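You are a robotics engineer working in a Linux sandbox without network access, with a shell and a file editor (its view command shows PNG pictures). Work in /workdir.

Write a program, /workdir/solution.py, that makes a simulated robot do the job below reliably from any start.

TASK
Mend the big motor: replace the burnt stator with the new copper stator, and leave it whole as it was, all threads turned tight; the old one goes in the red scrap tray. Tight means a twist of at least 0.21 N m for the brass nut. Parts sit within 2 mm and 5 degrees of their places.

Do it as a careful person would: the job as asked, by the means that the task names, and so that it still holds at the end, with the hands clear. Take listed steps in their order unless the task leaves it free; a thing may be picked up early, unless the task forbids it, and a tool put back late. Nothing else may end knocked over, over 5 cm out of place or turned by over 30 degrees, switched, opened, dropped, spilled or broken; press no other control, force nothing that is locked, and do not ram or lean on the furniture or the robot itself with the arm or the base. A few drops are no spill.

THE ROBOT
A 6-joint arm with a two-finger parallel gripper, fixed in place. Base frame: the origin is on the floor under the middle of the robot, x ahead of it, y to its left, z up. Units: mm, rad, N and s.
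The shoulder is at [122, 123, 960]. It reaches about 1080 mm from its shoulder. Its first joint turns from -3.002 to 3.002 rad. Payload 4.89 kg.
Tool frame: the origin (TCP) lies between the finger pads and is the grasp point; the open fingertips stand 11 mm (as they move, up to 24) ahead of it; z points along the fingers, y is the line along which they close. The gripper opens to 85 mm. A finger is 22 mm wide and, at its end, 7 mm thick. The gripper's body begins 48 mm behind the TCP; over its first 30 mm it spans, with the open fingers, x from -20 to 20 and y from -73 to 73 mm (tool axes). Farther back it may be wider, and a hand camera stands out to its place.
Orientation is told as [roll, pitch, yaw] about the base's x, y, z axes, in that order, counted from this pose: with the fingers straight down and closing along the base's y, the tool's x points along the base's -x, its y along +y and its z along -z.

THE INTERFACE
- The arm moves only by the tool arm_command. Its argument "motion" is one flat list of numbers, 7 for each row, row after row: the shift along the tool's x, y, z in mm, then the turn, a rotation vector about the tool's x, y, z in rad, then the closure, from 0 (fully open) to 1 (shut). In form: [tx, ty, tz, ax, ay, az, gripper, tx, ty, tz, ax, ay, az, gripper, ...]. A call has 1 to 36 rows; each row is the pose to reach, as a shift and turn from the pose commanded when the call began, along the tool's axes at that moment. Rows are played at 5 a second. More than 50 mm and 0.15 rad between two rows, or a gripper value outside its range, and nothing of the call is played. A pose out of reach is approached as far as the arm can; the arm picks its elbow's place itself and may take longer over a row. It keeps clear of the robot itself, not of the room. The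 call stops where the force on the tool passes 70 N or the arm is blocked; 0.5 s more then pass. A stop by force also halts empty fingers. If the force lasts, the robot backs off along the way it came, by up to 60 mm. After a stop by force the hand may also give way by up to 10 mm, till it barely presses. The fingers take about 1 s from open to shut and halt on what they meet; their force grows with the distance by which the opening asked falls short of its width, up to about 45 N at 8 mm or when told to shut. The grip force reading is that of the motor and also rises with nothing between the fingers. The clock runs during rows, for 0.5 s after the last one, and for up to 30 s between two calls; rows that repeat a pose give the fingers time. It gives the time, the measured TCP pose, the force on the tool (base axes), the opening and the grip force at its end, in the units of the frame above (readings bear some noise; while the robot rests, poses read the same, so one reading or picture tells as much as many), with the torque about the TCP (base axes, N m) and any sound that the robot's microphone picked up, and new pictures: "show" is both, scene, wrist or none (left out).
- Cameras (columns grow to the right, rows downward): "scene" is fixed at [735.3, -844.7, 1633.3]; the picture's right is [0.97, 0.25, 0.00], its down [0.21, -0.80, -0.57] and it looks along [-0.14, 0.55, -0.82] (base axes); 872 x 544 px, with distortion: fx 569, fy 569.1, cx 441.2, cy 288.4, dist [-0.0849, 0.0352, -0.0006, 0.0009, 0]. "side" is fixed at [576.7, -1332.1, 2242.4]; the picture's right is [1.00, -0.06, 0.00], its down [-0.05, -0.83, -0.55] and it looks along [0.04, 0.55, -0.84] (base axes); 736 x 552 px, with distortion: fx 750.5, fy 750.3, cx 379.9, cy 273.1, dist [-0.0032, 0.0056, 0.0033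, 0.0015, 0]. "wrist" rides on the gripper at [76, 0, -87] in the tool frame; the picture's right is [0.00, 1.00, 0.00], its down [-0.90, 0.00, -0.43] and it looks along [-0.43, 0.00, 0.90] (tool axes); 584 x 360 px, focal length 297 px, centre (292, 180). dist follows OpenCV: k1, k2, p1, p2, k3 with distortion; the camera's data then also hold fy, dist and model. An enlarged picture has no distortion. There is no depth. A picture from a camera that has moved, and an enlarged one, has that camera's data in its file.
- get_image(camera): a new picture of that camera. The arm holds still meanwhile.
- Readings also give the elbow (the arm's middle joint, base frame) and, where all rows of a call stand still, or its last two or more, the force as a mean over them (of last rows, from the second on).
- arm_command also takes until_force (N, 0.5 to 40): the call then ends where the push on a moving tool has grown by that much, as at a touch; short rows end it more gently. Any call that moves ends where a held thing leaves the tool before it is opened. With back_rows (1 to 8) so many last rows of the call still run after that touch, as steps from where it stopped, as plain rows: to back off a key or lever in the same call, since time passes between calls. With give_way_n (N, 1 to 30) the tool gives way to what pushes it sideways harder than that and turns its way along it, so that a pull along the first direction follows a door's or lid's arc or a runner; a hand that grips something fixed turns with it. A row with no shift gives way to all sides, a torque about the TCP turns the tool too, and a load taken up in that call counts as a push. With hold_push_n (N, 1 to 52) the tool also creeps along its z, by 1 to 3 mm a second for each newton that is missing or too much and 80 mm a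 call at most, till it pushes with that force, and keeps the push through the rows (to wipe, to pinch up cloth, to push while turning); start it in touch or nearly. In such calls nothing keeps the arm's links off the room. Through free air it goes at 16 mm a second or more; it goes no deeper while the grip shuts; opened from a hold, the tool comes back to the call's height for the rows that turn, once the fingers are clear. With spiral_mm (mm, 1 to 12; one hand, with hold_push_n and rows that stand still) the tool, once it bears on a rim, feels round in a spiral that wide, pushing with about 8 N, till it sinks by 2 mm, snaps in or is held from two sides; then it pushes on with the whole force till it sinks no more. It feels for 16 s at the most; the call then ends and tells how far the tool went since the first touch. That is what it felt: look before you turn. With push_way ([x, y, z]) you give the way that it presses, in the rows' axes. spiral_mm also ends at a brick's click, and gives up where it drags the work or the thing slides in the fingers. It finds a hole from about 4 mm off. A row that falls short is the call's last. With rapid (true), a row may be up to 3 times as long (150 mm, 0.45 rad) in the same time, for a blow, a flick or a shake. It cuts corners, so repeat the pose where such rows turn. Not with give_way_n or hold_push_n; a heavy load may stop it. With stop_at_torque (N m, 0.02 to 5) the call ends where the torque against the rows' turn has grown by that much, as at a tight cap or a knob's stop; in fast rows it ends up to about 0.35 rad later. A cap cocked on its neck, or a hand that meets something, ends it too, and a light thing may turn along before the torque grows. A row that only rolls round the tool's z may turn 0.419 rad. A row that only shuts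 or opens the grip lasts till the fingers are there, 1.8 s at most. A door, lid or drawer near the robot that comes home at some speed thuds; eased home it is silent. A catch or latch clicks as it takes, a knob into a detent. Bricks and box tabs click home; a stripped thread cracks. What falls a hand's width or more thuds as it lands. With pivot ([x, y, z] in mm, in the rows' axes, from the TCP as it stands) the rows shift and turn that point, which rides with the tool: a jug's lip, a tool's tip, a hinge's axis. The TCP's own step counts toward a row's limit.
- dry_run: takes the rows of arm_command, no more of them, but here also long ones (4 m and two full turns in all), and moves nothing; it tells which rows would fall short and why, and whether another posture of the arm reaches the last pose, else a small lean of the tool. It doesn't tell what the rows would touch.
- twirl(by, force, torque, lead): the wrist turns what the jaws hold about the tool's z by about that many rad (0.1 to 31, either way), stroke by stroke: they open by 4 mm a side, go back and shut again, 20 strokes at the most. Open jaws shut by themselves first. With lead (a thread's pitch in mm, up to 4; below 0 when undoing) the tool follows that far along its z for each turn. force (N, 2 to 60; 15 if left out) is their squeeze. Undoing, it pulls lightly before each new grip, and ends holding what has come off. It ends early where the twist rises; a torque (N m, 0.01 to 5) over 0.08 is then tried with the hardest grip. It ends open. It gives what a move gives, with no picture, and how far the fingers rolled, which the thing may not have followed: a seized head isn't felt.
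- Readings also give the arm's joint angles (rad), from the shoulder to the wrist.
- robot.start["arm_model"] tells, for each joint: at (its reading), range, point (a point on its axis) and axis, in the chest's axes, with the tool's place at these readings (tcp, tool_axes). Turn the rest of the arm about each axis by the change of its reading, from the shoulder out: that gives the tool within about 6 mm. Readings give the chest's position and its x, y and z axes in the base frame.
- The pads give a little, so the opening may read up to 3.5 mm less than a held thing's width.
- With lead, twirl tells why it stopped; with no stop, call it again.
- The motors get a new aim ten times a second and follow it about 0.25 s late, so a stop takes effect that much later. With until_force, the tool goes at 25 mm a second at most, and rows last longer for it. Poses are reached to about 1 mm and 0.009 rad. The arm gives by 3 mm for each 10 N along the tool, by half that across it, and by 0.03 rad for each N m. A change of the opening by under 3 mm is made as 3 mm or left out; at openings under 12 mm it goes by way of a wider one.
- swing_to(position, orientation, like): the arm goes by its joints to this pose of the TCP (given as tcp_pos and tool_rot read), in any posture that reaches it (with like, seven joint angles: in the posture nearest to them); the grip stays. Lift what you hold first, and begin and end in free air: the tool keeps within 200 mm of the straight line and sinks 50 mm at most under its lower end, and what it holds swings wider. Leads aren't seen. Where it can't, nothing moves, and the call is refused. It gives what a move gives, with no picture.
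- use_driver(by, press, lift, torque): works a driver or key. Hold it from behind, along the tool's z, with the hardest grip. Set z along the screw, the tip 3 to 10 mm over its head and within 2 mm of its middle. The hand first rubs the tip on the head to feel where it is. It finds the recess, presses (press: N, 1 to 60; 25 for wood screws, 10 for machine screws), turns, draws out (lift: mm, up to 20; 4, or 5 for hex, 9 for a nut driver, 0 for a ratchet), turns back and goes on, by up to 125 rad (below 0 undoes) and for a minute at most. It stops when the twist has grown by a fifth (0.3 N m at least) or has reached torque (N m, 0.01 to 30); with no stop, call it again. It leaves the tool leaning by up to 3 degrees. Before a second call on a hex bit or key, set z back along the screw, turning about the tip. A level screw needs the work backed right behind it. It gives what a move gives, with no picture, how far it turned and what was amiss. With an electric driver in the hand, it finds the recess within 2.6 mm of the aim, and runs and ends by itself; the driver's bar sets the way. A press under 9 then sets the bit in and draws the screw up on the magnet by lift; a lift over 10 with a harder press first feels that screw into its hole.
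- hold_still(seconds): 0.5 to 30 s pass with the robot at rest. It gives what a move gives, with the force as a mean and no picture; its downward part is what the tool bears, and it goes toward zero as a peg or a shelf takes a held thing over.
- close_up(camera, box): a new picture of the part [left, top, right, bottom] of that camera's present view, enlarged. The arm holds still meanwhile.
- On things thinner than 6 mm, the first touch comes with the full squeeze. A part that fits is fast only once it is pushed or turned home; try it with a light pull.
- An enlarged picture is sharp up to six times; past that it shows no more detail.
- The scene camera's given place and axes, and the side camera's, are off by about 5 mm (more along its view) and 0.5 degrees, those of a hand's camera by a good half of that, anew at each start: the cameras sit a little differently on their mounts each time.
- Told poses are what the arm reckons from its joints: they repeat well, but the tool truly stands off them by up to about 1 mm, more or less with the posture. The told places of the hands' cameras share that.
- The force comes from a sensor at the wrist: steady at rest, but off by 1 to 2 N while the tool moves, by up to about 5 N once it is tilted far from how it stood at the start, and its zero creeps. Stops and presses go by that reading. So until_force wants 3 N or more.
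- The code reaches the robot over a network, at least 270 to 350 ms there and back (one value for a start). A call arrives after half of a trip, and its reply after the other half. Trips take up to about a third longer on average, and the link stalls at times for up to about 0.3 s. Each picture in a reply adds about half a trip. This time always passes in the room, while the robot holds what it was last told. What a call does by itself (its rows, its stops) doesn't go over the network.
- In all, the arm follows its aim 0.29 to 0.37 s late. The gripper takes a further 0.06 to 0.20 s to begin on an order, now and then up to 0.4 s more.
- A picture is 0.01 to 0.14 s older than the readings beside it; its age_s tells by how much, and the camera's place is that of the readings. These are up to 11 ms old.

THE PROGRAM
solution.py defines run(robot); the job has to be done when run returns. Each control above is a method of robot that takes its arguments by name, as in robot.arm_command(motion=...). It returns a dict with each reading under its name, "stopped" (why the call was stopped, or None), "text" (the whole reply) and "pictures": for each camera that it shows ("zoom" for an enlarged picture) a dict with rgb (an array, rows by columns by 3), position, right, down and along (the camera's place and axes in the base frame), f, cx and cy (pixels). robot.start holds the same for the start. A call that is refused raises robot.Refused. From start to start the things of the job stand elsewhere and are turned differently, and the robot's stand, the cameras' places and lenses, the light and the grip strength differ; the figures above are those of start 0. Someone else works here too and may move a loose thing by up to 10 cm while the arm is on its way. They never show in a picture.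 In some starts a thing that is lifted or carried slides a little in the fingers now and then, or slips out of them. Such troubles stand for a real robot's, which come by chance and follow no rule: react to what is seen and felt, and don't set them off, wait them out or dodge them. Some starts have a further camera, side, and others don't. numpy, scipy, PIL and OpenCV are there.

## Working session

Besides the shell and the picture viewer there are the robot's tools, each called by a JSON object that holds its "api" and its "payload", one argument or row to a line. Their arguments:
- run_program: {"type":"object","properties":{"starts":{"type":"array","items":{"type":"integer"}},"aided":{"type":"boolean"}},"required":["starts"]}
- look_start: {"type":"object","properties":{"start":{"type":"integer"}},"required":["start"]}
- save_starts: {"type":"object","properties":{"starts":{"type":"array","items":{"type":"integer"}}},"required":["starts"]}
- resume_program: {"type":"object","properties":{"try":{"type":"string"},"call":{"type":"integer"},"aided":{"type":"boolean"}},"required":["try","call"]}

Start 0 reads:
clock: 0.0
tcp_pos: [434.2, -38.3, 1026.8]
tool_rot: [-0.002, 0.0, 0.002]
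contact_force: [0.0, 0.0, 0.0]
wrist_torque: [0.0, 0.0, 0.0]
gripper_width: 85.1
grasp_force: 0.0
joint angles: [-0.466, -0.307, 0.0, 2.128, 1.82, 1.573, -0.468]
elbow: [-51.9, 64.1, 1365.0]
chest position: [0.1, 0.0, 959.8]
chest axes: [[1.0, 0.0, 0.0], [0.0, 1.0, 0.0], [0.0, 0.0, 1.0]]
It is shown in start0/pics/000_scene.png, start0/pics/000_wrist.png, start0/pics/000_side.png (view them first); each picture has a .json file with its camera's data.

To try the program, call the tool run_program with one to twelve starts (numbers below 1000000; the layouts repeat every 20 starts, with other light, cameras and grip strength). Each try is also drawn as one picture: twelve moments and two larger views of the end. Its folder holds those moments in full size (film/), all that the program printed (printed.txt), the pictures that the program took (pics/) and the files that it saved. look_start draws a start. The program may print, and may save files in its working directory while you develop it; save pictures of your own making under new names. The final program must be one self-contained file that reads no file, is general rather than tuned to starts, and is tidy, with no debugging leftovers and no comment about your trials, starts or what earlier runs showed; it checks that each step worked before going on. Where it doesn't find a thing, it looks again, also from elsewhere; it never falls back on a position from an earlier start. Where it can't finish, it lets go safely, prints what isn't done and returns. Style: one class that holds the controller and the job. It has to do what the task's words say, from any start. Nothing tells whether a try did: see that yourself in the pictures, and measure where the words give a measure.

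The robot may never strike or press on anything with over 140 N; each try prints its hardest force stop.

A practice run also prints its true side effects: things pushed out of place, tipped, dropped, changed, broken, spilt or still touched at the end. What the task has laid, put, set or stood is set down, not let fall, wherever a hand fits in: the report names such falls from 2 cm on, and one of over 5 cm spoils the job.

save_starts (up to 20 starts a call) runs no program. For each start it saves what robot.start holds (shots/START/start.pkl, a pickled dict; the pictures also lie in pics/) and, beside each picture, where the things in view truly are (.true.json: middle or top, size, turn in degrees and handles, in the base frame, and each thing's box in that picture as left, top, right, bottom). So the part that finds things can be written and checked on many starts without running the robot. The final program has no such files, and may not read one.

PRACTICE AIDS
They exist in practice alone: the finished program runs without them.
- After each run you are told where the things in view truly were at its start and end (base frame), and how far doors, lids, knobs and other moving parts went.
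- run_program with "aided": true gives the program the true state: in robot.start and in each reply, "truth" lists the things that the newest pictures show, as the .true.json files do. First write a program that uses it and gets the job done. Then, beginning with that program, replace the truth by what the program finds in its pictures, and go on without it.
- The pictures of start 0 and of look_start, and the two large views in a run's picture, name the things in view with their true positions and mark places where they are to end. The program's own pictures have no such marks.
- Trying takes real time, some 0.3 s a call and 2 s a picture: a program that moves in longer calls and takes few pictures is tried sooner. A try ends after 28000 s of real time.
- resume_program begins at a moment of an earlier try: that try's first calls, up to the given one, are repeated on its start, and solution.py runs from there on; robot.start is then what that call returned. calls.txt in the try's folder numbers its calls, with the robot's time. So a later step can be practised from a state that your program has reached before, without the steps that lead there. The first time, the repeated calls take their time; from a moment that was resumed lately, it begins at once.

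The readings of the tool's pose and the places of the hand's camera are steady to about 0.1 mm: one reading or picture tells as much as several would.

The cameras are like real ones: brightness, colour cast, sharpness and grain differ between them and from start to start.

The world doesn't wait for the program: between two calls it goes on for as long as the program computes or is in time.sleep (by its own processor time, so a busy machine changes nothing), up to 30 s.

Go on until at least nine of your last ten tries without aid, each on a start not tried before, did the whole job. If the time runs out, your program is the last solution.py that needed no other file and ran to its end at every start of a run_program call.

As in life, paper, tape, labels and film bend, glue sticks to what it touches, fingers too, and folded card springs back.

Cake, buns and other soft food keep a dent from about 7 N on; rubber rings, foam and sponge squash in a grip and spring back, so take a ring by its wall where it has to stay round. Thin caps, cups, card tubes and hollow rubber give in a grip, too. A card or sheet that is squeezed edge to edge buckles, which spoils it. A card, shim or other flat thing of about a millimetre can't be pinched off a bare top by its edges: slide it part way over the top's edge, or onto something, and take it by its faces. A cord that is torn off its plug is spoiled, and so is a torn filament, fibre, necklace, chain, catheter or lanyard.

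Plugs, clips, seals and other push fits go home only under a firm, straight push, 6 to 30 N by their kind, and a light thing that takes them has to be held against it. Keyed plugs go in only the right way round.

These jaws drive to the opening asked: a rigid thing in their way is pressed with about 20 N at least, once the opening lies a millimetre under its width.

```bash
cd /workdir; ls -laR . | head -50; cat start0/pics/*.json
```

```text
.:
total 16
drwxr-xr-x  4 agent agent 4096 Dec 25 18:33 .
drwxr-xr-x 22 root  root  4096 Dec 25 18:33 ..
drwxr-xr-x  2 agent agent 4096 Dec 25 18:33 pics
drwxr-xr-x  3 agent agent 4096 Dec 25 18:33 start0

./pics:
total 8
drwxr-xr-x 2 agent agent 4096 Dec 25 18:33 .
drwxr-xr-x 4 agent agent 4096 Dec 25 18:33 ..

./start0:
total 12
drwxr-xr-x 3 agent agent 4096 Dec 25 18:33 .
drwxr-xr-x 4 agent agent 4096 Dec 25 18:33 ..
drwxr-xr-x 2 agent agent 4096 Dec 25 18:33 pics

./start0/pics:
total 1492
drwxr-xr-x 2 agent agent   4096 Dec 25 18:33 .
drwxr-xr-x 3 agent agent   4096 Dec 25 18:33 ..
-rw-r--r-- 1 agent agent    275 Jan  1  1970 000_scene.json
-rw-r--r-- 1 agent agent 665733 Jan  1  1970 000_scene.png
-rw-r--r-- 1 agent agent    272 Jan  1  1970 000_side.json
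-rw-r--r-- 1 agent agent 542341 Jan  1  1970 000_side.png
-rw-r--r-- 1 agent agent    195 Jan  1  1970 000_wrist.json
-rw-r--r-- 1 agent agent 290941 Jan  1  1970 000_wrist.png
{"position": [735.3, -844.7, 1633.3], "right": [0.9682, 0.2503, 0.0], "down": [0.2058, -0.7961, -0.5691], "along": [-0.1425, 0.5509, -0.8223], "f": 569.0, "cx": 441.2, "cy": 288.4, "fy": 569.1, "dist": [-0.0849, 0.0352, -0.0006, 0.0009, 0], "model": "radial", "age_s": 0.116}{"position": [576.7, -1332.1, 2242.4], "right": [0.998, -0.0637, 0.0], "down": [-0.0532, -0.8335, -0.55], "along": [0.035, 0.5488, -0.8352], "f": 750.5, "cx": 379.9, "cy": 273.1, "fy": 750.3, "dist": [-0.0032, 0.0056, 0.0033, 0.0015, 0], "model": "radial", "age_s": 0.103}{"position": [356.7, -38.9, 1113.1], "right": [-0.0025, 1.0, -0.0023], "down": [0.9029, 0.0033, 0.4299], "along": [0.4299, -0.0011, -0.9029], "f": 297.3, "cx": 292.0, "cy": 180.0, "age_s": 0.109}
```

View /workdir/start0/pics/000_scene.png

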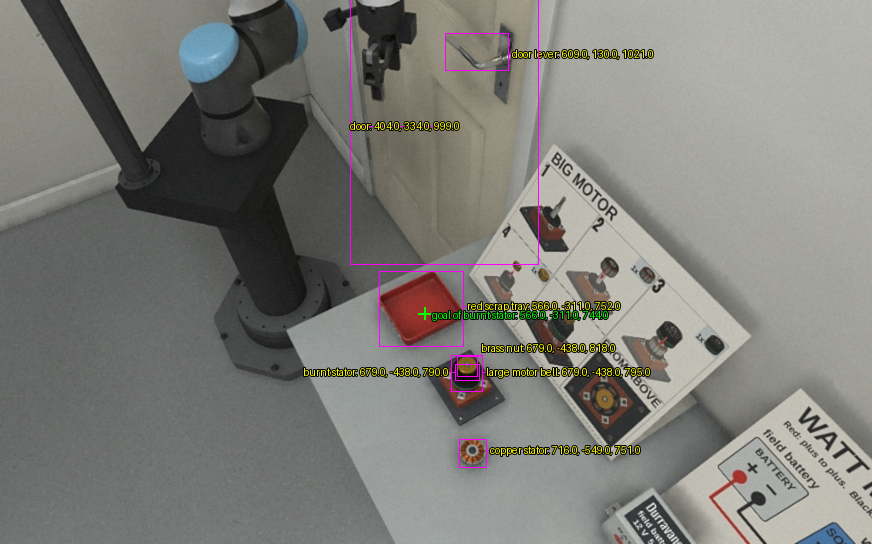

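View /workdir/start0/pics/000_wrist.png

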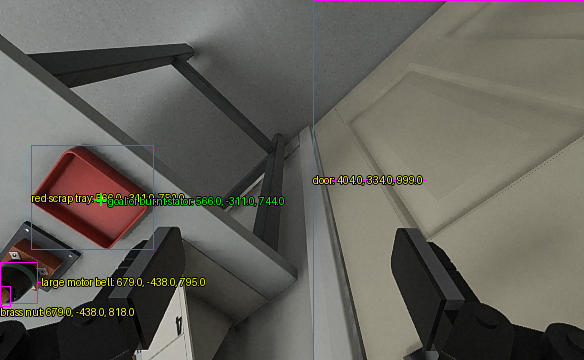

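View /workdir/start0/pics/000_side.png

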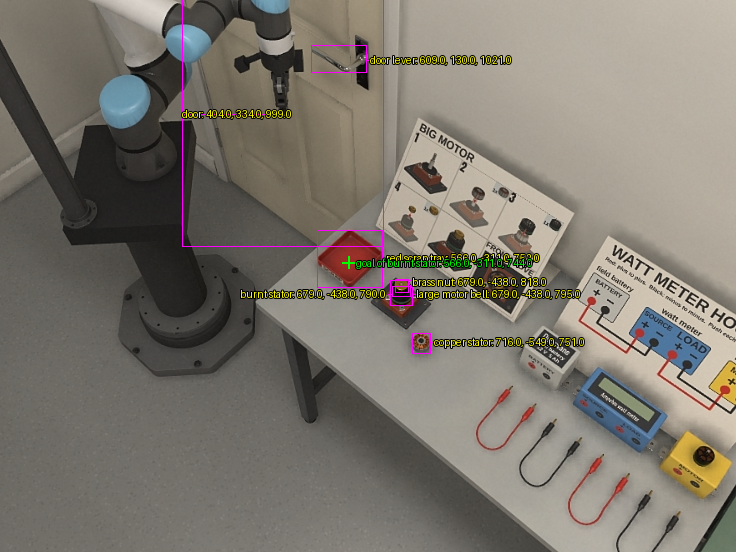

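{"api": "save_starts", "payload": {
  "starts": [0,1,2,3,4,5,6,7,8,9,10,11,12,13,14,15,16,17,18,19]
}}

```text
shots/0: start.pkl, pics/000_scene.true.json, pics/000_wrist.true.json, pics/000_side.true.json
shots/1: start.pkl, pics/000_scene.true.json, pics/000_wrist.true.json, pics/000_side.true.json
shots/2: start.pkl, pics/000_scene.true.json, pics/000_wrist.true.json, pics/000_side.true.json
shots/3: start.pkl, pics/000_scene.true.json, pics/000_wrist.true.json, pics/000_side.true.json
shots/4: start.pkl, pics/000_scene.true.json, pics/000_wrist.true.json, pics/000_side.true.json
shots/5: start.pkl, pics/000_scene.true.json, pics/000_wrist.true.json, pics/000_side.true.json
shots/6: start.pkl, pics/000_scene.true.json, pics/000_wrist.true.json, pics/000_side.true.json
shots/7: start.pkl, pics/000_scene.true.json, pics/000_wrist.true.json, pics/000_side.true.json
shots/8: start.pkl, pics/000_scene.true.json, pics/000_wrist.true.json, pics/000_side.true.json
shots/9: start.pkl, pics/000_scene.true.json, pics/000_wrist.true.json, pics/000_side.true.json
shots/10: start.pkl, pics/000_scene.true.json, pics/000_wrist.true.json, pics/000_side.true.json
shots/11: start.pkl, pics/000_scene.true.json, pics/000_wrist.true.json, pics/000_side.true.json
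shots/12: start.pkl, pics/000_scene.true.json, pics/000_wrist.true.json, pics/000_side.true.json
shots/13: start.pkl, pics/000_scene.true.json, pics/000_wrist.true.json, pics/000_side.true.json
shots/14: start.pkl, pics/000_scene.true.json, pics/000_wrist.true.json, pics/000_side.true.json
shots/15: start.pkl, pics/000_scene.true.json, pics/000_wrist.true.json, pics/000_side.true.json
shots/16: start.pkl, pics/000_scene.true.json, pics/000_wrist.true.json, pics/000_side.true.json
shots/17: start.pkl, pics/000_scene.true.json, pics/000_wrist.true.json, pics/000_side.true.json
shots/18: start.pkl, pics/000_scene.true.json, pics/000_wrist.true.json, pics/000_side.true.json
shots/19: start.pkl, pics/000_scene.true.json, pics/000_wrist.true.json, pics/000_side.true.json
```

```bash
cd /workdir; ls -R shots | head -40; nproc; free -g; python3 -c "import cv2,scipy,numpy;print(cv2.__version__,scipy.__version__,numpy.__version__)"; pip list 2>/dev/null
```

```text
shots:
0
1
10
11
12
13
14
15
16
17
18
19
2
3
4
5
6
7
8
9

shots/0:
pics
start.pkl

shots/0/pics:
000_scene.json
000_scene.png
000_scene.true.json
000_side.json
000_side.png
000_side.true.json
000_wrist.json
000_wrist.png
000_wrist.true.json

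shots/1:
pics
start.pkl
2
               total        used        free      shared  buff/cache   available
Mem:               3           0           3           0           0           3
Swap:              0           0           0
4.12.0 1.16.1 2.3.5
```

```bash
cd /workdir; cat shots/0/pics/000_scene.true.json; echo; python3 -c "
import pickle,json
s=pickle.load(open('shots/0/start.pkl','rb'))
for k,v in s.items():
    if k=='pictures':
        for c,p in v.items(): print(c,{a:(b if a!='rgb' else b.shape) for a,b in p.items()})
    else: print(k,repr(v))
"
python3 - <<'E'
import json,pickle
for i in range(20):
    s=pickle.load(open(f'/workdir/shots/{i}/start.pkl','rb'))
    print(i,s['tcp_pos'],s['tool_rot'],list(s['pictures']),s['pictures']['scene']['position'],s['pictures']['scene']['rgb'].shape,s['pictures']['wrist']['rgb'].shape)
E
```

```text
{"time_s": 0.0, "things": [{"name": "copper stator", "centre": [716.0, -549.0, 751.0], "size": [41.0, 41.0, 22.0], "yaw": -61.0, "tilt": 0, "foot_top_z": [740.0, 762.0], "box": [459, 439, 486, 467]}, {"name": "large motor bell", "centre": [679.0, -438.0, 795.0], "size": [50.0, 50.0, 31.0], "yaw": -45.0, "tilt": 0, "foot_top_z": [779.0, 811.0], "box": [451, 355, 482, 391]}, {"name": "brass nut", "centre": [679.0, -438.0, 818.0], "size": [30.0, 30.0, 15.0], "yaw": -45.0, "tilt": 0, "foot_top_z": [811.0, 826.0], "box": [457, 356, 477, 376]}, {"name": "burnt stator", "centre": [679.0, -438.0, 790.0], "size": [41.0, 41.0, 22.0], "yaw": -45.0, "tilt": 0, "foot_top_z": [779.0, 801.0], "box": [455, 364, 479, 380]}, {"name": "red scrap tray", "top": [566.0, -311.0, 744.0], "size": [100.0, 110.0], "yaw": -45.0}, {"name": "door lever", "centre": [609.0, 130.0, 1021.0], "handles": [[532.0, 96.0, 1022.0]], "moves": "turns", "axis": [-0.71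, -0.71, 0.0], "pivot": [622.0, 88.0, 1020.0], "now": -0.0, "shut_open": [0.0, 40.0], "box": [445, 33, 508, 70]}, {"name": "door", "centre": [404.0, 334.0, 999.0], "handles": [[540.0, 85.0, 978.0]], "moves": "turns", "axis": [0.0, 0.0, -1.0], "pivot": [110.0, 594.0, 1000.0], "now": 0.0, "shut_open": [0.0, 100.0], "box": [350, -9, 538, 264]}, {"name": "red scrap tray", "centre": [566.0, -311.0, 752.0], "size": [110.0, 120.0, 25.0], "yaw": -45.0, "tilt": 0, "foot_top_z": [740.0, 765.0], "box": [379, 271, 463, 346]}]}
stopped None
text 'clock: 0.0\ntcp_pos: [434.2, -38.3, 1026.8]\ntool_rot: [-0.002, 0.0, 0.002]\ncontact_force: [0.0, 0.0, 0.0]\nwrist_torque: [0.0, 0.0, 0.0]\ngripper_width: 85.1\ngrasp_force: 0.0\njoint angles: [-0.466, -0.307, 0.0, 2.128, 1.82, 1.573, -0.468]\nelbow: [-51.9, 64.1, 1365.0]\nchest position: [0.1, 0.0, 959.8]\nchest axes: [[1.0, 0.0, 0.0], [0.0, 1.0, 0.0], [0.0, 0.0, 1.0]]'
clock 0.0
tcp_pos [434.2, -38.3, 1026.8]
tool_rot [-0.002, 0.0, 0.002]
contact_force [0.0, 0.0, 0.0]
wrist_torque [0.0, 0.0, 0.0]
gripper_width 85.1
grasp_force 0.0
joint angles [-0.466, -0.307, 0.0, 2.128, 1.82, 1.573, -0.468]
elbow [-51.9, 64.1, 1365.0]
chest position [0.1, 0.0, 959.8]
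chest axes [[1.0, 0.0, 0.0], [0.0, 1.0, 0.0], [0.0, 0.0, 1.0]]
scene {'position': array([ 735.3, -844.7, 1633.3]), 'right': array([0.9682, 0.2503, 0.    ]), 'down': array([ 0.2058, -0.7961, -0.5691]), 'along': array([-0.1425,  0.5509, -0.8223]), 'f': 569.0, 'cx': 441.2, 'cy': 288.4, 'fy': 569.1, 'dist': array([-0.0849,  0.0352, -0.0006,  0.0009,  0.    ]), 'model': 'radial', 'age_s': 0.116, 'rgb': (544, 872, 3)}
wrist {'position': array([ 356.7,  -38.9, 1113.1]), 'right': array([-0.0025,  1.    , -0.0023]), 'down': array([0.9029, 0.0033, 0.4299]), 'along': array([ 0.4299, -0.0011, -0.9029]), 'f': 297.3, 'cx': 292.0, 'cy': 180.0, 'age_s': 0.109, 'rgb': (360, 584, 3)}
side {'position': array([  576.7, -1332.1,  2242.4]), 'right': array([ 0.998 , -0.0637,  0.    ]), 'down': array([-0.0532, -0.8335, -0.55  ]), 'along': array([ 0.035 ,  0.5488, -0.8352]), 'f': 750.5, 'cx': 379.9, 'cy': 273.1, 'fy': 750.3, 'dist': array([-0.0032,  0.0056,  0.0033,  0.0015,  0.    ]), 'model': 'radial', 'age_s': 0.103, 'rgb': (552, 736, 3)}
arm_model {'at': [-0.46565, -0.30683, 0.0, 2.12668, 1.82073, 1.57202, -0.46792], 'range': [[-2.96706, 2.96706], [-1.65806, 1.95477], [0.0, 0.0], [0.03491, 2.86234], [-1.15192, 4.76475], [-2.96706, 2.96706], [-3.05433, 3.05433]], 'point': [[60.0, 0.0, 0.0], [122.0, 123.3, 0.0], [122.0, 123.3, 0.0], [-51.6, 63.9, 405.1], [287.9, -106.7, 308.5], [344.9, 6.8, 308.5], [434.3, -38.2, 208.6]], 'axis': [[0.0, 0.0, 1.0], [0.449, 0.8936, 0.0], [0.0, 0.0, 0.0], [0.449, 0.8936, 0.0], [-0.449, -0.8936, 0.0], [-0.8936, 0.449, -0.0008], [0.0002, -0.0014, -1.0]], 'slides': [False, False, False, False, False, False, False], 'tcp': [434.3, -38.4, 66.6], 'tool_axes': [[-1.0, -0.0023, -0.0002], [-0.0023, 1.0, -0.0014], [0.0002, -0.0014, -1.0]]}
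0 [434.2, -38.3, 1026.8] [-0.002, 0.0, 0.002] ['scene', 'wrist', 'side'] [ 735.3 -844.7 1633.3] (544, 872, 3) (360, 584, 3)
1 [355.5, -430.1, 1075.4] [0.0, 0.0, 0.0] ['scene', 'wrist', 'side'] [ 667.6 -961.4 1556.5] (544, 872, 3) (360, 584, 3)
2 [315.9, -460.7, 1031.2] [-0.002, 0.0, -0.002] ['scene', 'wrist', 'side'] [  666.1 -1084.9  1456.4] (544, 872, 3) (360, 584, 3)
3 [560.7, -5.7, 1066.8] [0.0, 0.0, -0.002] ['scene', 'wrist', 'side'] [  869.4 -1153.2  1686.6] (544, 872, 3) (360, 584, 3)
4 [469.6, 63.3, 1054.7] [0.0, -0.002, 0.001] ['scene', 'wrist', 'side'] [-125.2 -309.1 1609. ] (544, 872, 3) (360, 584, 3)
5 [596.4, -237.9, 1115.6] [0.0, 0.0, 0.0] ['scene', 'wrist', 'side'] [ 638.7 -855.8 1540.9] (544, 872, 3) (360, 584, 3)
6 [556.0, -71.6, 1088.1] [0.0, 0.0, 0.0] ['scene', 'wrist', 'side'] [ -57.1 -316.8 1398.3] (544, 872, 3) (360, 584, 3)
7 [470.2, -363.4, 1073.1] [0.0, 0.0, -0.001] ['scene', 'wrist', 'side'] [ 941.  -921.1 1411.9] (544, 872, 3) (360, 584, 3)
8 [511.1, -201.7, 1015.4] [0.0, 0.002, 0.002] ['scene', 'wrist', 'side'] [  826.3 -1068.7  1348.2] (544, 872, 3) (360, 584, 3)
9 [521.2, -105.4, 1042.6] [0.0, 0.0, 0.0] ['scene', 'wrist', 'side'] [ 507.3 -927.9 1576.3] (544, 872, 3) (360, 584, 3)
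10 [390.0, -431.7, 1031.0] [0.0, 0.0, 0.002] ['scene', 'wrist', 'side'] [ 776.5 -997.1 1394. ] (544, 872, 3) (360, 584, 3)
11 [466.7, 85.0, 1114.8] [-0.002, 0.0, 0.002] ['scene', 'wrist', 'side'] [-181.5 -250.  1538. ] (544, 872, 3) (360, 584, 3)
12 [461.3, -364.4, 1093.1] [0.0, 0.0, 0.0] ['scene', 'wrist', 'side'] [-309.4 -497.5 1813.2] (544, 872, 3) (360, 584, 3)
13 [478.0, -399.7, 1114.0] [0.003, 0.0, 0.0] ['scene', 'wrist', 'side'] [ 848.9 -912.1 1519.7] (544, 872, 3) (360, 584, 3)
14 [216.4, -499.5, 1087.4] [-0.002, 0.0, 0.0] ['scene', 'wrist', 'side'] [  673.1 -1005.1  1535.2] (544, 872, 3) (360, 584, 3)
15 [333.1, -526.6, 1026.2] [0.0, 0.0, 0.0] ['scene', 'wrist', 'side'] [ 712.6 -828.5 1562.8] (544, 872, 3) (360, 584, 3)
16 [437.1, 132.7, 1101.0] [0.0, 0.0, 0.0] ['scene', 'wrist', 'side'] [  530.5 -1062.2  1387. ] (544, 872, 3) (360, 584, 3)
17 [576.4, -58.7, 1078.1] [0.002, 0.0, -0.002] ['scene', 'wrist', 'side'] [  794.5 -1068.   1400.7] (544, 872, 3) (360, 584, 3)
18 [428.2, -131.4, 1063.6] [0.0, 0.0, 0.0] ['scene', 'wrist', 'side'] [  620.5 -1068.   1498.6] (544, 872, 3) (360, 584, 3)
19 [630.8, -129.8, 1062.4] [0.0, 0.0, 0.0] ['scene', 'wrist', 'side'] [  578.4 -1045.   1467.8] (544, 872, 3) (360, 584, 3)
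```

```bash
cd /workdir; mkdir -p dev; python3 - <<'E'
import json,pickle,cv2,numpy as np
for i in range(20):
    seen={}
    for c in ('scene','side','wrist'):
        t=json.load(open(f'/workdir/shots/{i}/pics/000_{c}.true.json'))
        for th in t['things']:
            if 'centre' in th and 'size' in th: seen.setdefault(th['name'],(th['centre'],th['size'],th.get('yaw'),th.get('foot_top_z'),[]))[4].append(c)
    print(i)
    for k,v in seen.items(): print('   ',k,v)
for g in range(5):
    ims=[]
    for i in range(g*4,g*4+4):
        s=pickle.load(open(f'/workdir/shots/{i}/start.pkl','rb'))
        im=s['pictures']['scene']['rgb'][:,:,::-1].copy()
        cv2.putText(im,str(i),(10,30),0,1,(0,255,255),2)
        ims.append(im)
    cv2.imwrite(f'dev/m{g}.png',np.vstack([np.hstack(ims[:2]),np.hstack(ims[2:])]))
E
```

```text
0
    copper stator ([716.0, -549.0, 751.0], [41.0, 41.0, 22.0], -61.0, [740.0, 762.0], ['scene', 'side', 'wrist'])
    large motor bell ([679.0, -438.0, 795.0], [50.0, 50.0, 31.0], -45.0, [779.0, 811.0], ['scene', 'side', 'wrist'])
    brass nut ([679.0, -438.0, 818.0], [30.0, 30.0, 15.0], -45.0, [811.0, 826.0], ['scene', 'side', 'wrist'])
    burnt stator ([679.0, -438.0, 790.0], [41.0, 41.0, 22.0], -45.0, [779.0, 801.0], ['scene', 'side', 'wrist'])
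    red scrap tray ([566.0, -311.0, 752.0], [110.0, 120.0, 25.0], -45.0, [740.0, 765.0], ['scene', 'side', 'wrist'])
1
    copper stator ([862.0, -586.0, 751.0], [41.0, 41.0, 22.0], 5.0, [740.0, 762.0], ['scene', 'side', 'wrist'])
    large motor bell ([750.0, -438.0, 795.0], [50.0, 50.0, 31.0], -45.0, [779.0, 811.0], ['scene', 'side', 'wrist'])
    brass nut ([750.0, -438.0, 818.0], [30.0, 30.0, 15.0], -45.0, [811.0, 826.0], ['scene', 'side', 'wrist'])
    burnt stator ([750.0, -438.0, 790.0], [41.0, 41.0, 22.0], -45.0, [779.0, 801.0], ['scene', 'side', 'wrist'])
    red scrap tray ([636.0, -311.0, 752.0], [110.0, 120.0, 25.0], -45.0, [740.0, 765.0], ['scene', 'side', 'wrist'])
2
    copper stator ([690.0, -488.0, 751.0], [41.0, 41.0, 22.0], -131.0, [740.0, 762.0], ['scene', 'side', 'wrist'])
    large motor bell ([643.0, -544.0, 795.0], [50.0, 50.0, 31.0], -45.0, [779.0, 811.0], ['scene', 'side', 'wrist'])
    brass nut ([643.0, -544.0, 818.0], [30.0, 30.0, 15.0], -45.0, [811.0, 826.0], ['scene', 'side', 'wrist'])
    burnt stator ([643.0, -544.0, 790.0], [41.0, 41.0, 22.0], -45.0, [779.0, 801.0], ['scene', 'side', 'wrist'])
    red scrap tray ([530.0, -417.0, 752.0], [110.0, 120.0, 25.0], -45.0, [740.0, 765.0], ['scene', 'side', 'wrist'])
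3
    copper stator ([619.0, -471.0, 751.0], [41.0, 41.0, 22.0], -126.0, [740.0, 762.0], ['scene', 'side', 'wrist'])
    large motor bell ([643.0, -332.0, 795.0], [50.0, 50.0, 31.0], -45.0, [779.0, 811.0], ['scene', 'side', 'wrist'])
    brass nut ([643.0, -332.0, 818.0], [30.0, 30.0, 15.0], -45.0, [811.0, 826.0], ['scene', 'side', 'wrist'])
    burnt stator ([643.0, -332.0, 790.0], [41.0, 41.0, 22.0], -45.0, [779.0, 801.0], ['scene', 'side', 'wrist'])
    leaflet ([758.0, -185.0, 873.0], [420.0, 193.0, 265.0], -46.0, [740.0, 1005.0], ['scene', 'side', 'wrist'])
    red scrap tray ([530.0, -205.0, 752.0], [110.0, 120.0, 25.0], -45.0, [740.0, 765.0], ['scene', 'side', 'wrist'])
4
    copper stator ([494.0, -495.0, 751.0], [41.0, 41.0, 22.0], 38.0, [740.0, 762.0], ['scene', 'side', 'wrist'])
    large motor bell ([608.0, -368.0, 795.0], [50.0, 50.0, 31.0], -45.0, [779.0, 811.0], ['scene', 'side', 'wrist'])
    brass nut ([608.0, -368.0, 818.0], [30.0, 30.0, 15.0], -45.0, [811.0, 826.0], ['scene', 'side', 'wrist'])
    burnt stator ([608.0, -368.0, 790.0], [41.0, 41.0, 22.0], -45.0, [779.0, 801.0], ['scene', 'side', 'wrist'])
    red scrap tray ([495.0, -240.0, 752.0], [110.0, 120.0, 25.0], -45.0, [740.0, 765.0], ['scene', 'side', 'wrist'])
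5
    copper stator ([613.0, -427.0, 751.0], [41.0, 41.0, 22.0], -105.0, [740.0, 762.0], ['scene', 'side', 'wrist'])
    large motor bell ([679.0, -297.0, 795.0], [50.0, 50.0, 31.0], -45.0, [779.0, 811.0], ['scene', 'side', 'wrist'])
    brass nut ([679.0, -297.0, 818.0], [30.0, 30.0, 15.0], -45.0, [811.0, 826.0], ['scene', 'side', 'wrist'])
    burnt stator ([679.0, -297.0, 790.0], [41.0, 41.0, 22.0], -45.0, [779.0, 801.0], ['scene', 'side', 'wrist'])
    red scrap tray ([566.0, -170.0, 752.0], [110.0, 120.0, 25.0], -45.0, [740.0, 765.0], ['scene', 'side', 'wrist'])
    leaflet ([829.0, -148.0, 873.0], [420.0, 193.0, 265.0], -49.0, [740.0, 1005.0], ['scene', 'side', 'wrist'])
6
    copper stator ([862.0, -578.0, 751.0], [41.0, 41.0, 22.0], 92.0, [740.0, 762.0], ['scene', 'side', 'wrist'])
    large motor bell ([750.0, -438.0, 795.0], [50.0, 50.0, 31.0], -45.0, [779.0, 811.0], ['scene', 'side', 'wrist'])
    brass nut ([750.0, -438.0, 818.0], [30.0, 30.0, 15.0], -45.0, [811.0, 826.0], ['scene', 'side', 'wrist'])
    burnt stator ([750.0, -438.0, 790.0], [41.0, 41.0, 22.0], -45.0, [779.0, 801.0], ['scene', 'side', 'wrist'])
    red scrap tray ([636.0, -311.0, 752.0], [110.0, 120.0, 25.0], -45.0, [740.0, 765.0], ['scene', 'side', 'wrist'])
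7
    copper stator ([861.0, -460.0, 751.0], [41.0, 41.0, 22.0], -112.0, [740.0, 762.0], ['scene', 'side', 'wrist'])
    large motor bell ([750.0, -368.0, 795.0], [50.0, 50.0, 31.0], -45.0, [779.0, 811.0], ['scene', 'side', 'wrist'])
    brass nut ([750.0, -368.0, 818.0], [30.0, 30.0, 15.0], -45.0, [811.0, 826.0], ['scene', 'side', 'wrist'])
    burnt stator ([750.0, -368.0, 790.0], [41.0, 41.0, 22.0], -45.0, [779.0, 801.0], ['scene', 'side', 'wrist'])
    red scrap tray ([636.0, -240.0, 752.0], [110.0, 120.0, 25.0], -45.0, [740.0, 765.0], ['scene', 'side', 'wrist'])
8
    copper stator ([721.0, -547.0, 751.0], [41.0, 41.0, 22.0], 60.0, [740.0, 762.0], ['scene', 'side', 'wrist'])
    large motor bell ([643.0, -474.0, 795.0], [50.0, 50.0, 31.0], -45.0, [779.0, 811.0], ['scene', 'side', 'wrist'])
    brass nut ([643.0, -474.0, 818.0], [30.0, 30.0, 15.0], -45.0, [811.0, 826.0], ['scene', 'side', 'wrist'])
    burnt stator ([643.0, -474.0, 790.0], [41.0, 41.0, 22.0], -45.0, [779.0, 801.0], ['scene', 'side', 'wrist'])
    red scrap tray ([530.0, -346.0, 752.0], [110.0, 120.0, 25.0], -45.0, [740.0, 765.0], ['scene', 'side', 'wrist'])
    leaflet ([814.0, -339.0, 873.0], [420.0, 193.0, 265.0], -49.0, [740.0, 1005.0], ['scene', 'side', 'wrist'])
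9
    copper stator ([672.0, -552.0, 751.0], [41.0, 41.0, 22.0], 124.0, [740.0, 762.0], ['scene', 'side', 'wrist'])
    large motor bell ([608.0, -438.0, 795.0], [50.0, 50.0, 31.0], -45.0, [779.0, 811.0], ['scene', 'side', 'wrist'])
    brass nut ([608.0, -438.0, 818.0], [30.0, 30.0, 15.0], -45.0, [811.0, 826.0], ['scene', 'side', 'wrist'])
    burnt stator ([608.0, -438.0, 790.0], [41.0, 41.0, 22.0], -45.0, [779.0, 801.0], ['scene', 'side', 'wrist'])
    red scrap tray ([495.0, -311.0, 752.0], [110.0, 120.0, 25.0], -45.0, [740.0, 765.0], ['scene', 'side', 'wrist'])
    leaflet ([804.0, -324.0, 873.0], [420.0, 193.0, 265.0], -46.0, [740.0, 1005.0], ['scene', 'side', 'wrist'])
10
    copper stator ([736.0, -475.0, 751.0], [41.0, 41.0, 22.0], 109.0, [740.0, 762.0], ['scene', 'side', 'wrist'])
    large motor bell ([643.0, -403.0, 795.0], [50.0, 50.0, 31.0], -45.0, [779.0, 811.0], ['scene', 'side', 'wrist'])
    brass nut ([643.0, -403.0, 818.0], [30.0, 30.0, 15.0], -45.0, [811.0, 826.0], ['scene', 'side', 'wrist'])
    burnt stator ([643.0, -403.0, 790.0], [41.0, 41.0, 22.0], -45.0, [779.0, 801.0], ['scene', 'side', 'wrist'])
    red scrap tray ([530.0, -276.0, 752.0], [110.0, 120.0, 25.0], -45.0, [740.0, 765.0], ['scene', 'side', 'wrist'])
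11
    copper stator ([663.0, -557.0, 751.0], [41.0, 41.0, 22.0], 136.0, [740.0, 762.0], ['scene', 'side', 'wrist'])
    large motor bell ([643.0, -403.0, 795.0], [50.0, 50.0, 31.0], -45.0, [779.0, 811.0], ['scene', 'side', 'wrist'])
    brass nut ([643.0, -403.0, 818.0], [30.0, 30.0, 15.0], -45.0, [811.0, 826.0], ['scene', 'side', 'wrist'])
    burnt stator ([643.0, -403.0, 790.0], [41.0, 41.0, 22.0], -45.0, [779.0, 801.0], ['scene', 'side', 'wrist'])
12
    copper stator ([502.0, -552.0, 751.0], [41.0, 41.0, 22.0], -100.0, [740.0, 762.0], ['scene', 'side', 'wrist'])
    large motor bell ([573.0, -403.0, 795.0], [50.0, 50.0, 31.0], -45.0, [779.0, 811.0], ['scene', 'side', 'wrist'])
    brass nut ([573.0, -403.0, 818.0], [30.0, 30.0, 15.0], -45.0, [811.0, 826.0], ['scene', 'side', 'wrist'])
    burnt stator ([573.0, -403.0, 790.0], [41.0, 41.0, 22.0], -45.0, [779.0, 801.0], ['scene', 'side', 'wrist'])
    red scrap tray ([460.0, -276.0, 752.0], [110.0, 120.0, 25.0], -45.0, [740.0, 765.0], ['scene', 'side', 'wrist'])
    leaflet ([764.0, -303.0, 873.0], [420.0, 193.0, 265.0], -44.0, [740.0, 1005.0], ['scene', 'side', 'wrist'])
13
    copper stator ([849.0, -565.0, 751.0], [41.0, 41.0, 22.0], -2.0, [740.0, 762.0], ['scene', 'side', 'wrist'])
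    large motor bell ([750.0, -438.0, 795.0], [50.0, 50.0, 31.0], -45.0, [779.0, 811.0], ['scene', 'side', 'wrist'])
    brass nut ([750.0, -438.0, 818.0], [30.0, 30.0, 15.0], -45.0, [811.0, 826.0], ['scene', 'side', 'wrist'])
    burnt stator ([750.0, -438.0, 790.0], [41.0, 41.0, 22.0], -45.0, [779.0, 801.0], ['scene', 'side', 'wrist'])
    red scrap tray ([636.0, -311.0, 752.0], [110.0, 120.0, 25.0], -45.0, [740.0, 765.0], ['scene', 'side', 'wrist'])
14
    copper stator ([626.0, -590.0, 751.0], [41.0, 41.0, 22.0], 29.0, [740.0, 762.0], ['scene', 'side', 'wrist'])
    large motor bell ([679.0, -438.0, 795.0], [50.0, 50.0, 31.0], -45.0, [779.0, 811.0], ['scene', 'side', 'wrist'])
    brass nut ([679.0, -438.0, 818.0], [30.0, 30.0, 15.0], -45.0, [811.0, 826.0], ['scene', 'side', 'wrist'])
    burnt stator ([679.0, -438.0, 790.0], [41.0, 41.0, 22.0], -45.0, [779.0, 801.0], ['scene', 'side', 'wrist'])
15
    copper stator ([728.0, -460.0, 751.0], [41.0, 41.0, 22.0], 57.0, [740.0, 762.0], ['scene', 'side', 'wrist'])
    large motor bell ([643.0, -332.0, 795.0], [50.0, 50.0, 31.0], -45.0, [779.0, 811.0], ['scene', 'side', 'wrist'])
    brass nut ([643.0, -332.0, 818.0], [30.0, 30.0, 15.0], -45.0, [811.0, 826.0], ['scene', 'side', 'wrist'])
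    burnt stator ([643.0, -332.0, 790.0], [41.0, 41.0, 22.0], -45.0, [779.0, 801.0], ['scene', 'side', 'wrist'])
16
    copper stator ([664.0, -464.0, 751.0], [41.0, 41.0, 22.0], 115.0, [740.0, 762.0], ['scene', 'side', 'wrist'])
    large motor bell ([643.0, -332.0, 795.0], [50.0, 50.0, 31.0], -45.0, [779.0, 811.0], ['scene', 'side', 'wrist'])
    brass nut ([643.0, -332.0, 818.0], [30.0, 30.0, 15.0], -45.0, [811.0, 826.0], ['scene', 'side', 'wrist'])
17
    copper stator ([481.0, -541.0, 751.0], [41.0, 41.0, 22.0], 141.0, [740.0, 762.0], ['scene', 'side', 'wrist'])
    large motor bell ([573.0, -403.0, 795.0], [50.0, 50.0, 31.0], -45.0, [779.0, 811.0], ['scene', 'side', 'wrist'])
    brass nut ([573.0, -403.0, 818.0], [30.0, 30.0, 15.0], -45.0, [811.0, 826.0], ['scene', 'side', 'wrist'])
    burnt stator ([573.0, -403.0, 790.0], [41.0, 41.0, 22.0], -45.0, [779.0, 801.0], ['scene', 'side', 'wrist'])
    leaflet ([717.0, -255.0, 873.0], [420.0, 193.0, 265.0], -47.0, [740.0, 1005.0], ['scene', 'side', 'wrist'])
    red scrap tray ([460.0, -276.0, 752.0], [110.0, 120.0, 25.0], -45.0, [740.0, 765.0], ['scene', 'side', 'wrist'])
18
    copper stator ([669.0, -544.0, 751.0], [41.0, 41.0, 22.0], -122.0, [740.0, 762.0], ['scene', 'side', 'wrist'])
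    large motor bell ([679.0, -438.0, 795.0], [50.0, 50.0, 31.0], -45.0, [779.0, 811.0], ['scene', 'side', 'wrist'])
    brass nut ([679.0, -438.0, 818.0], [30.0, 30.0, 15.0], -45.0, [811.0, 826.0], ['scene', 'side', 'wrist'])
    burnt stator ([679.0, -438.0, 790.0], [41.0, 41.0, 22.0], -45.0, [779.0, 801.0], ['scene', 'side', 'wrist'])
    red scrap tray ([566.0, -311.0, 752.0], [110.0, 120.0, 25.0], -45.0, [740.0, 765.0], ['scene', 'side', 'wrist'])
19
    copper stator ([780.0, -584.0, 751.0], [41.0, 41.0, 22.0], 113.0, [740.0, 762.0], ['scene', 'side', 'wrist'])
    large motor bell ([714.0, -403.0, 795.0], [50.0, 50.0, 31.0], -45.0, [779.0, 811.0], ['scene', 'side', 'wrist'])
    brass nut ([714.0, -403.0, 818.0], [30.0, 30.0, 15.0], -45.0, [811.0, 826.0], ['scene', 'side', 'wrist'])
    burnt stator ([714.0, -403.0, 790.0], [41.0, 41.0, 22.0], -45.0, [779.0, 801.0], ['scene', 'side', 'wrist'])
    leaflet ([842.0, -258.0, 873.0], [420.0, 193.0, 265.0], -48.0, [740.0, 1005.0], ['scene', 'side', 'wrist'])
    red scrap tray ([601.0, -276.0, 752.0], [110.0, 120.0, 25.0], -45.0, [740.0, 765.0], ['scene', 'side', 'wrist'])
```

View /workdir/dev/m0.png

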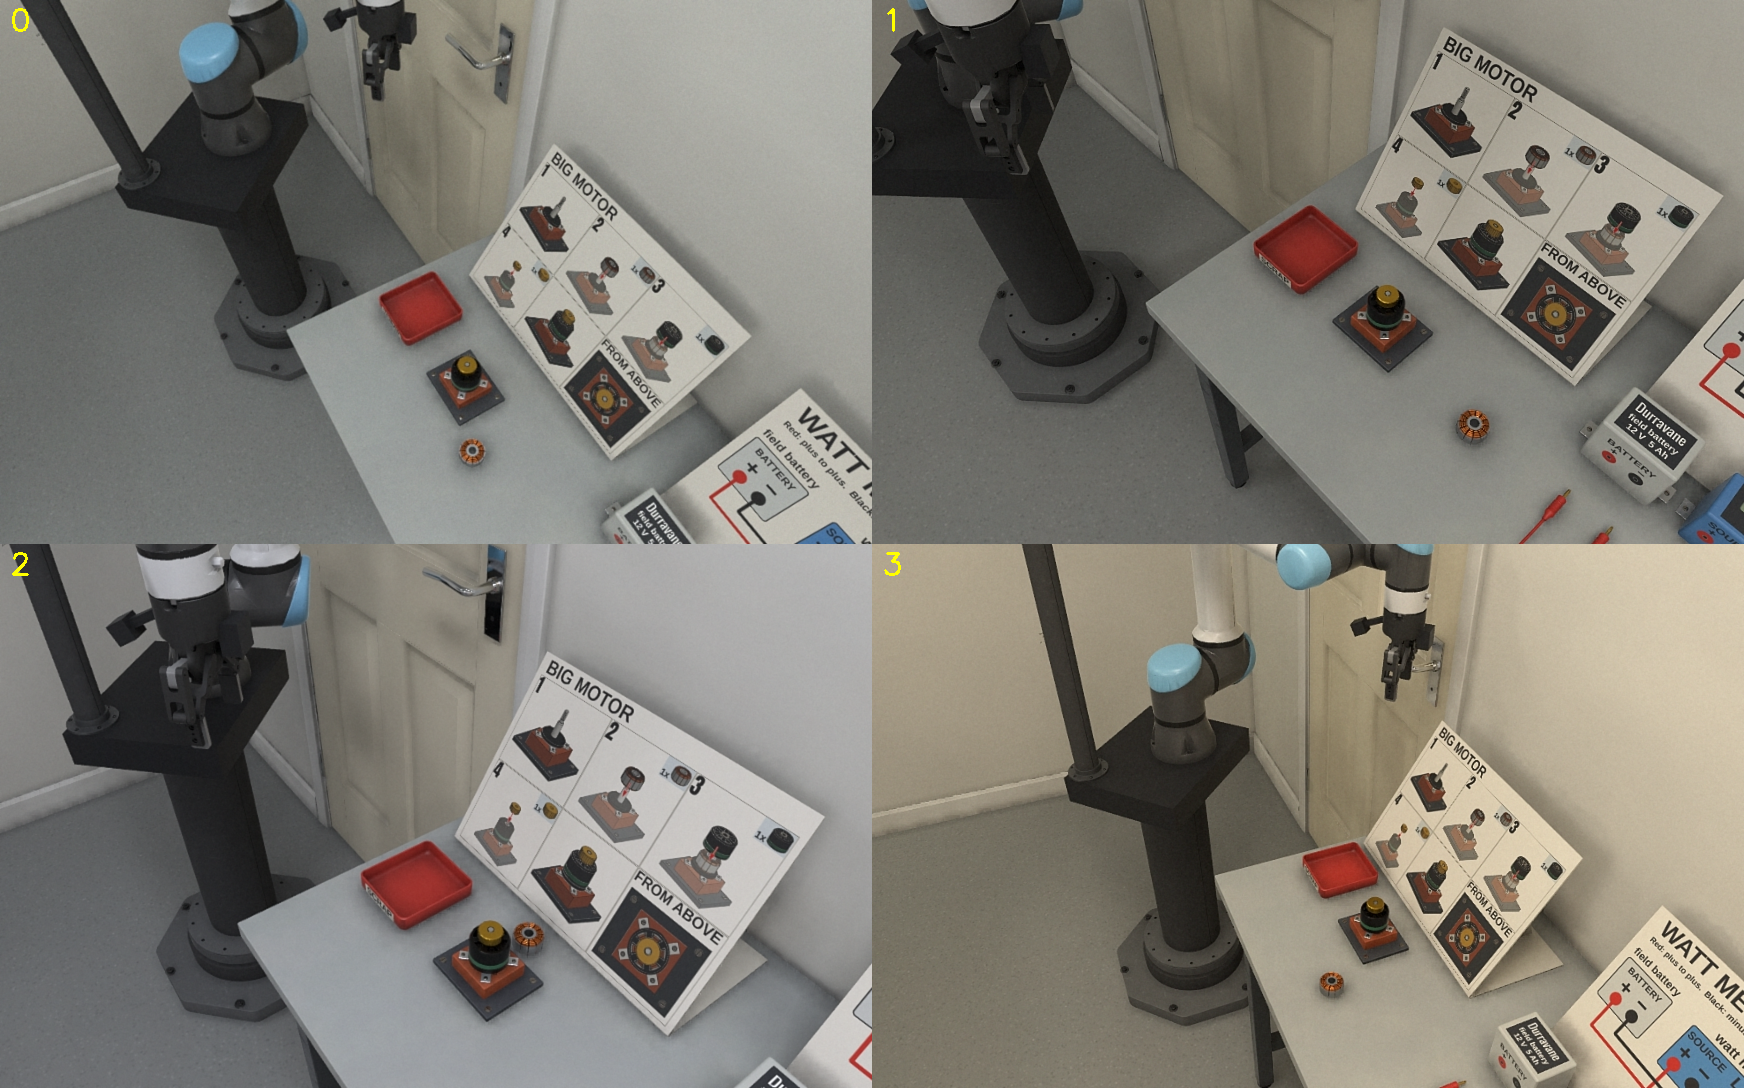

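View /workdir/dev/m1.png

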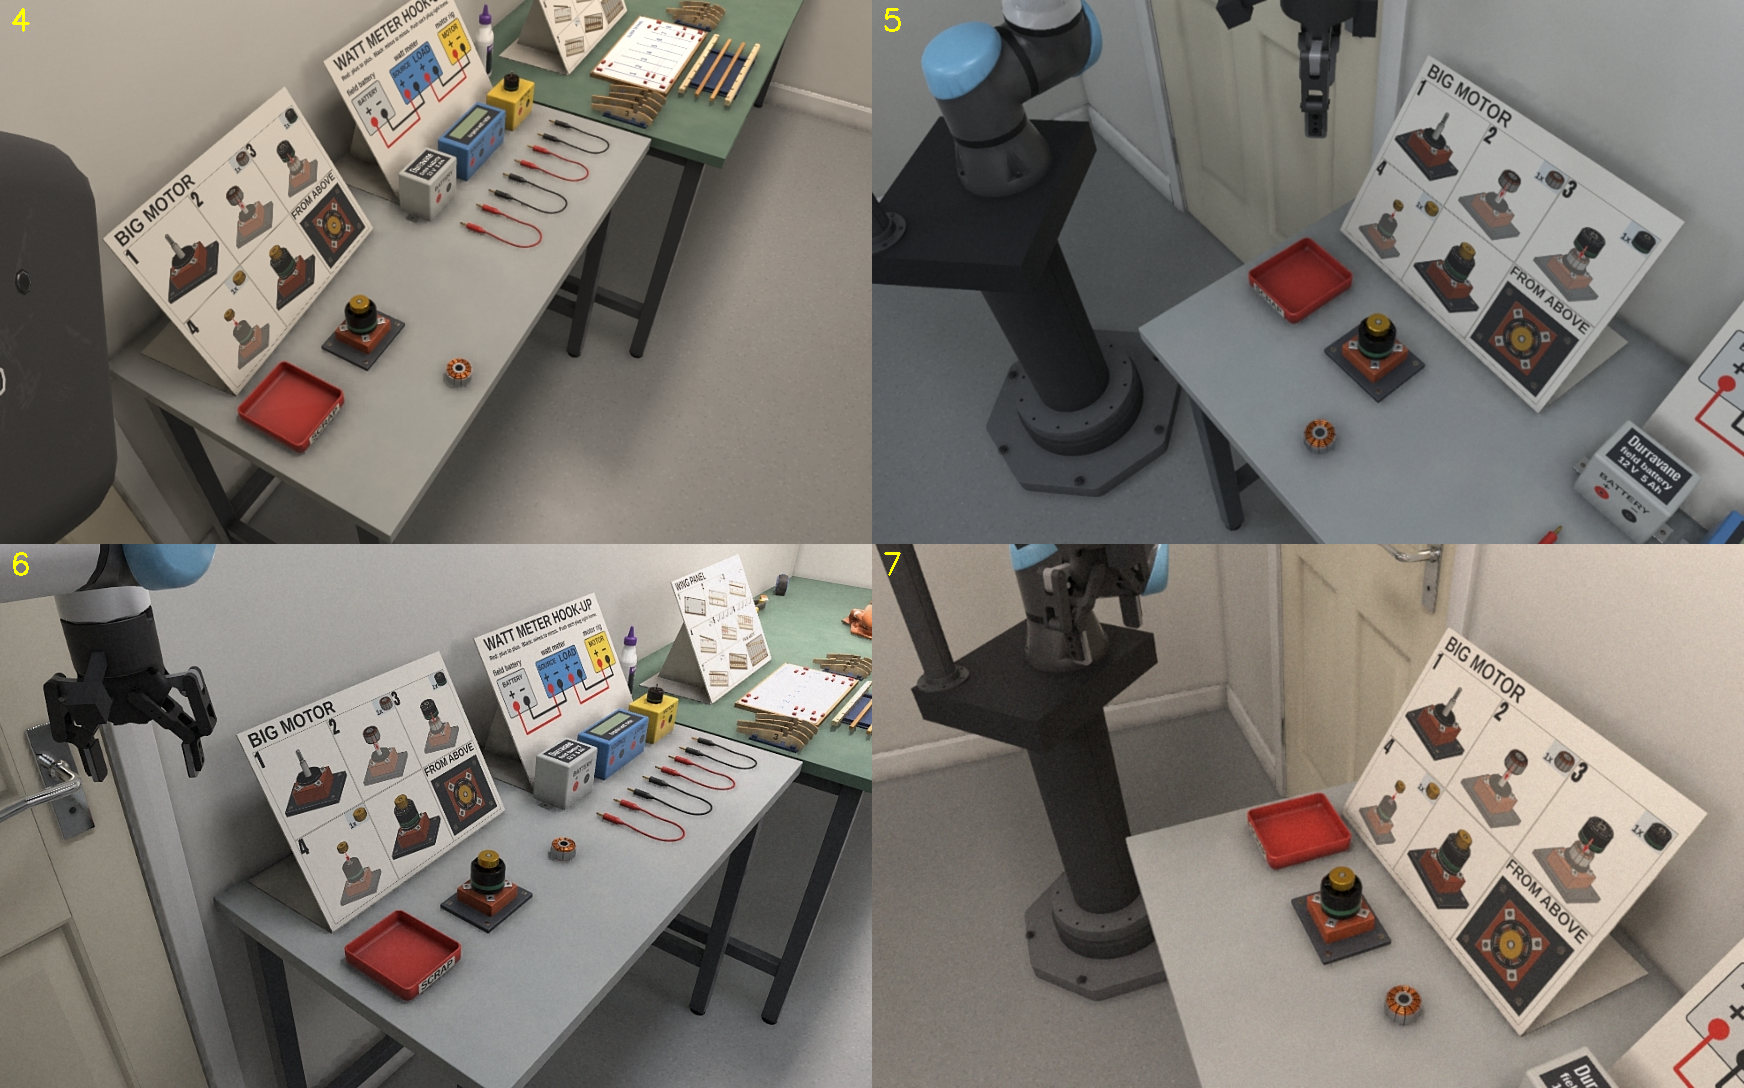

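```bash
cd /workdir; python3 - <<'E'
import json,pickle,cv2,numpy as np
ims=[]
for i in range(8,20):
    s=pickle.load(open(f'/workdir/shots/{i}/start.pkl','rb'))
    im=s['pictures']['scene']['rgb'][:,:,::-1].copy()
    im=cv2.resize(im,(560,350),interpolation=cv2.INTER_AREA)
    cv2.putText(im,str(i),(10,30),0,1,(0,255,255),2)
    ims.append(im)
cv2.imwrite('dev/m.png',np.vstack([np.hstack(ims[k:k+3]) for k in range(0,12,3)]))
E
```

```text
(no output)
```

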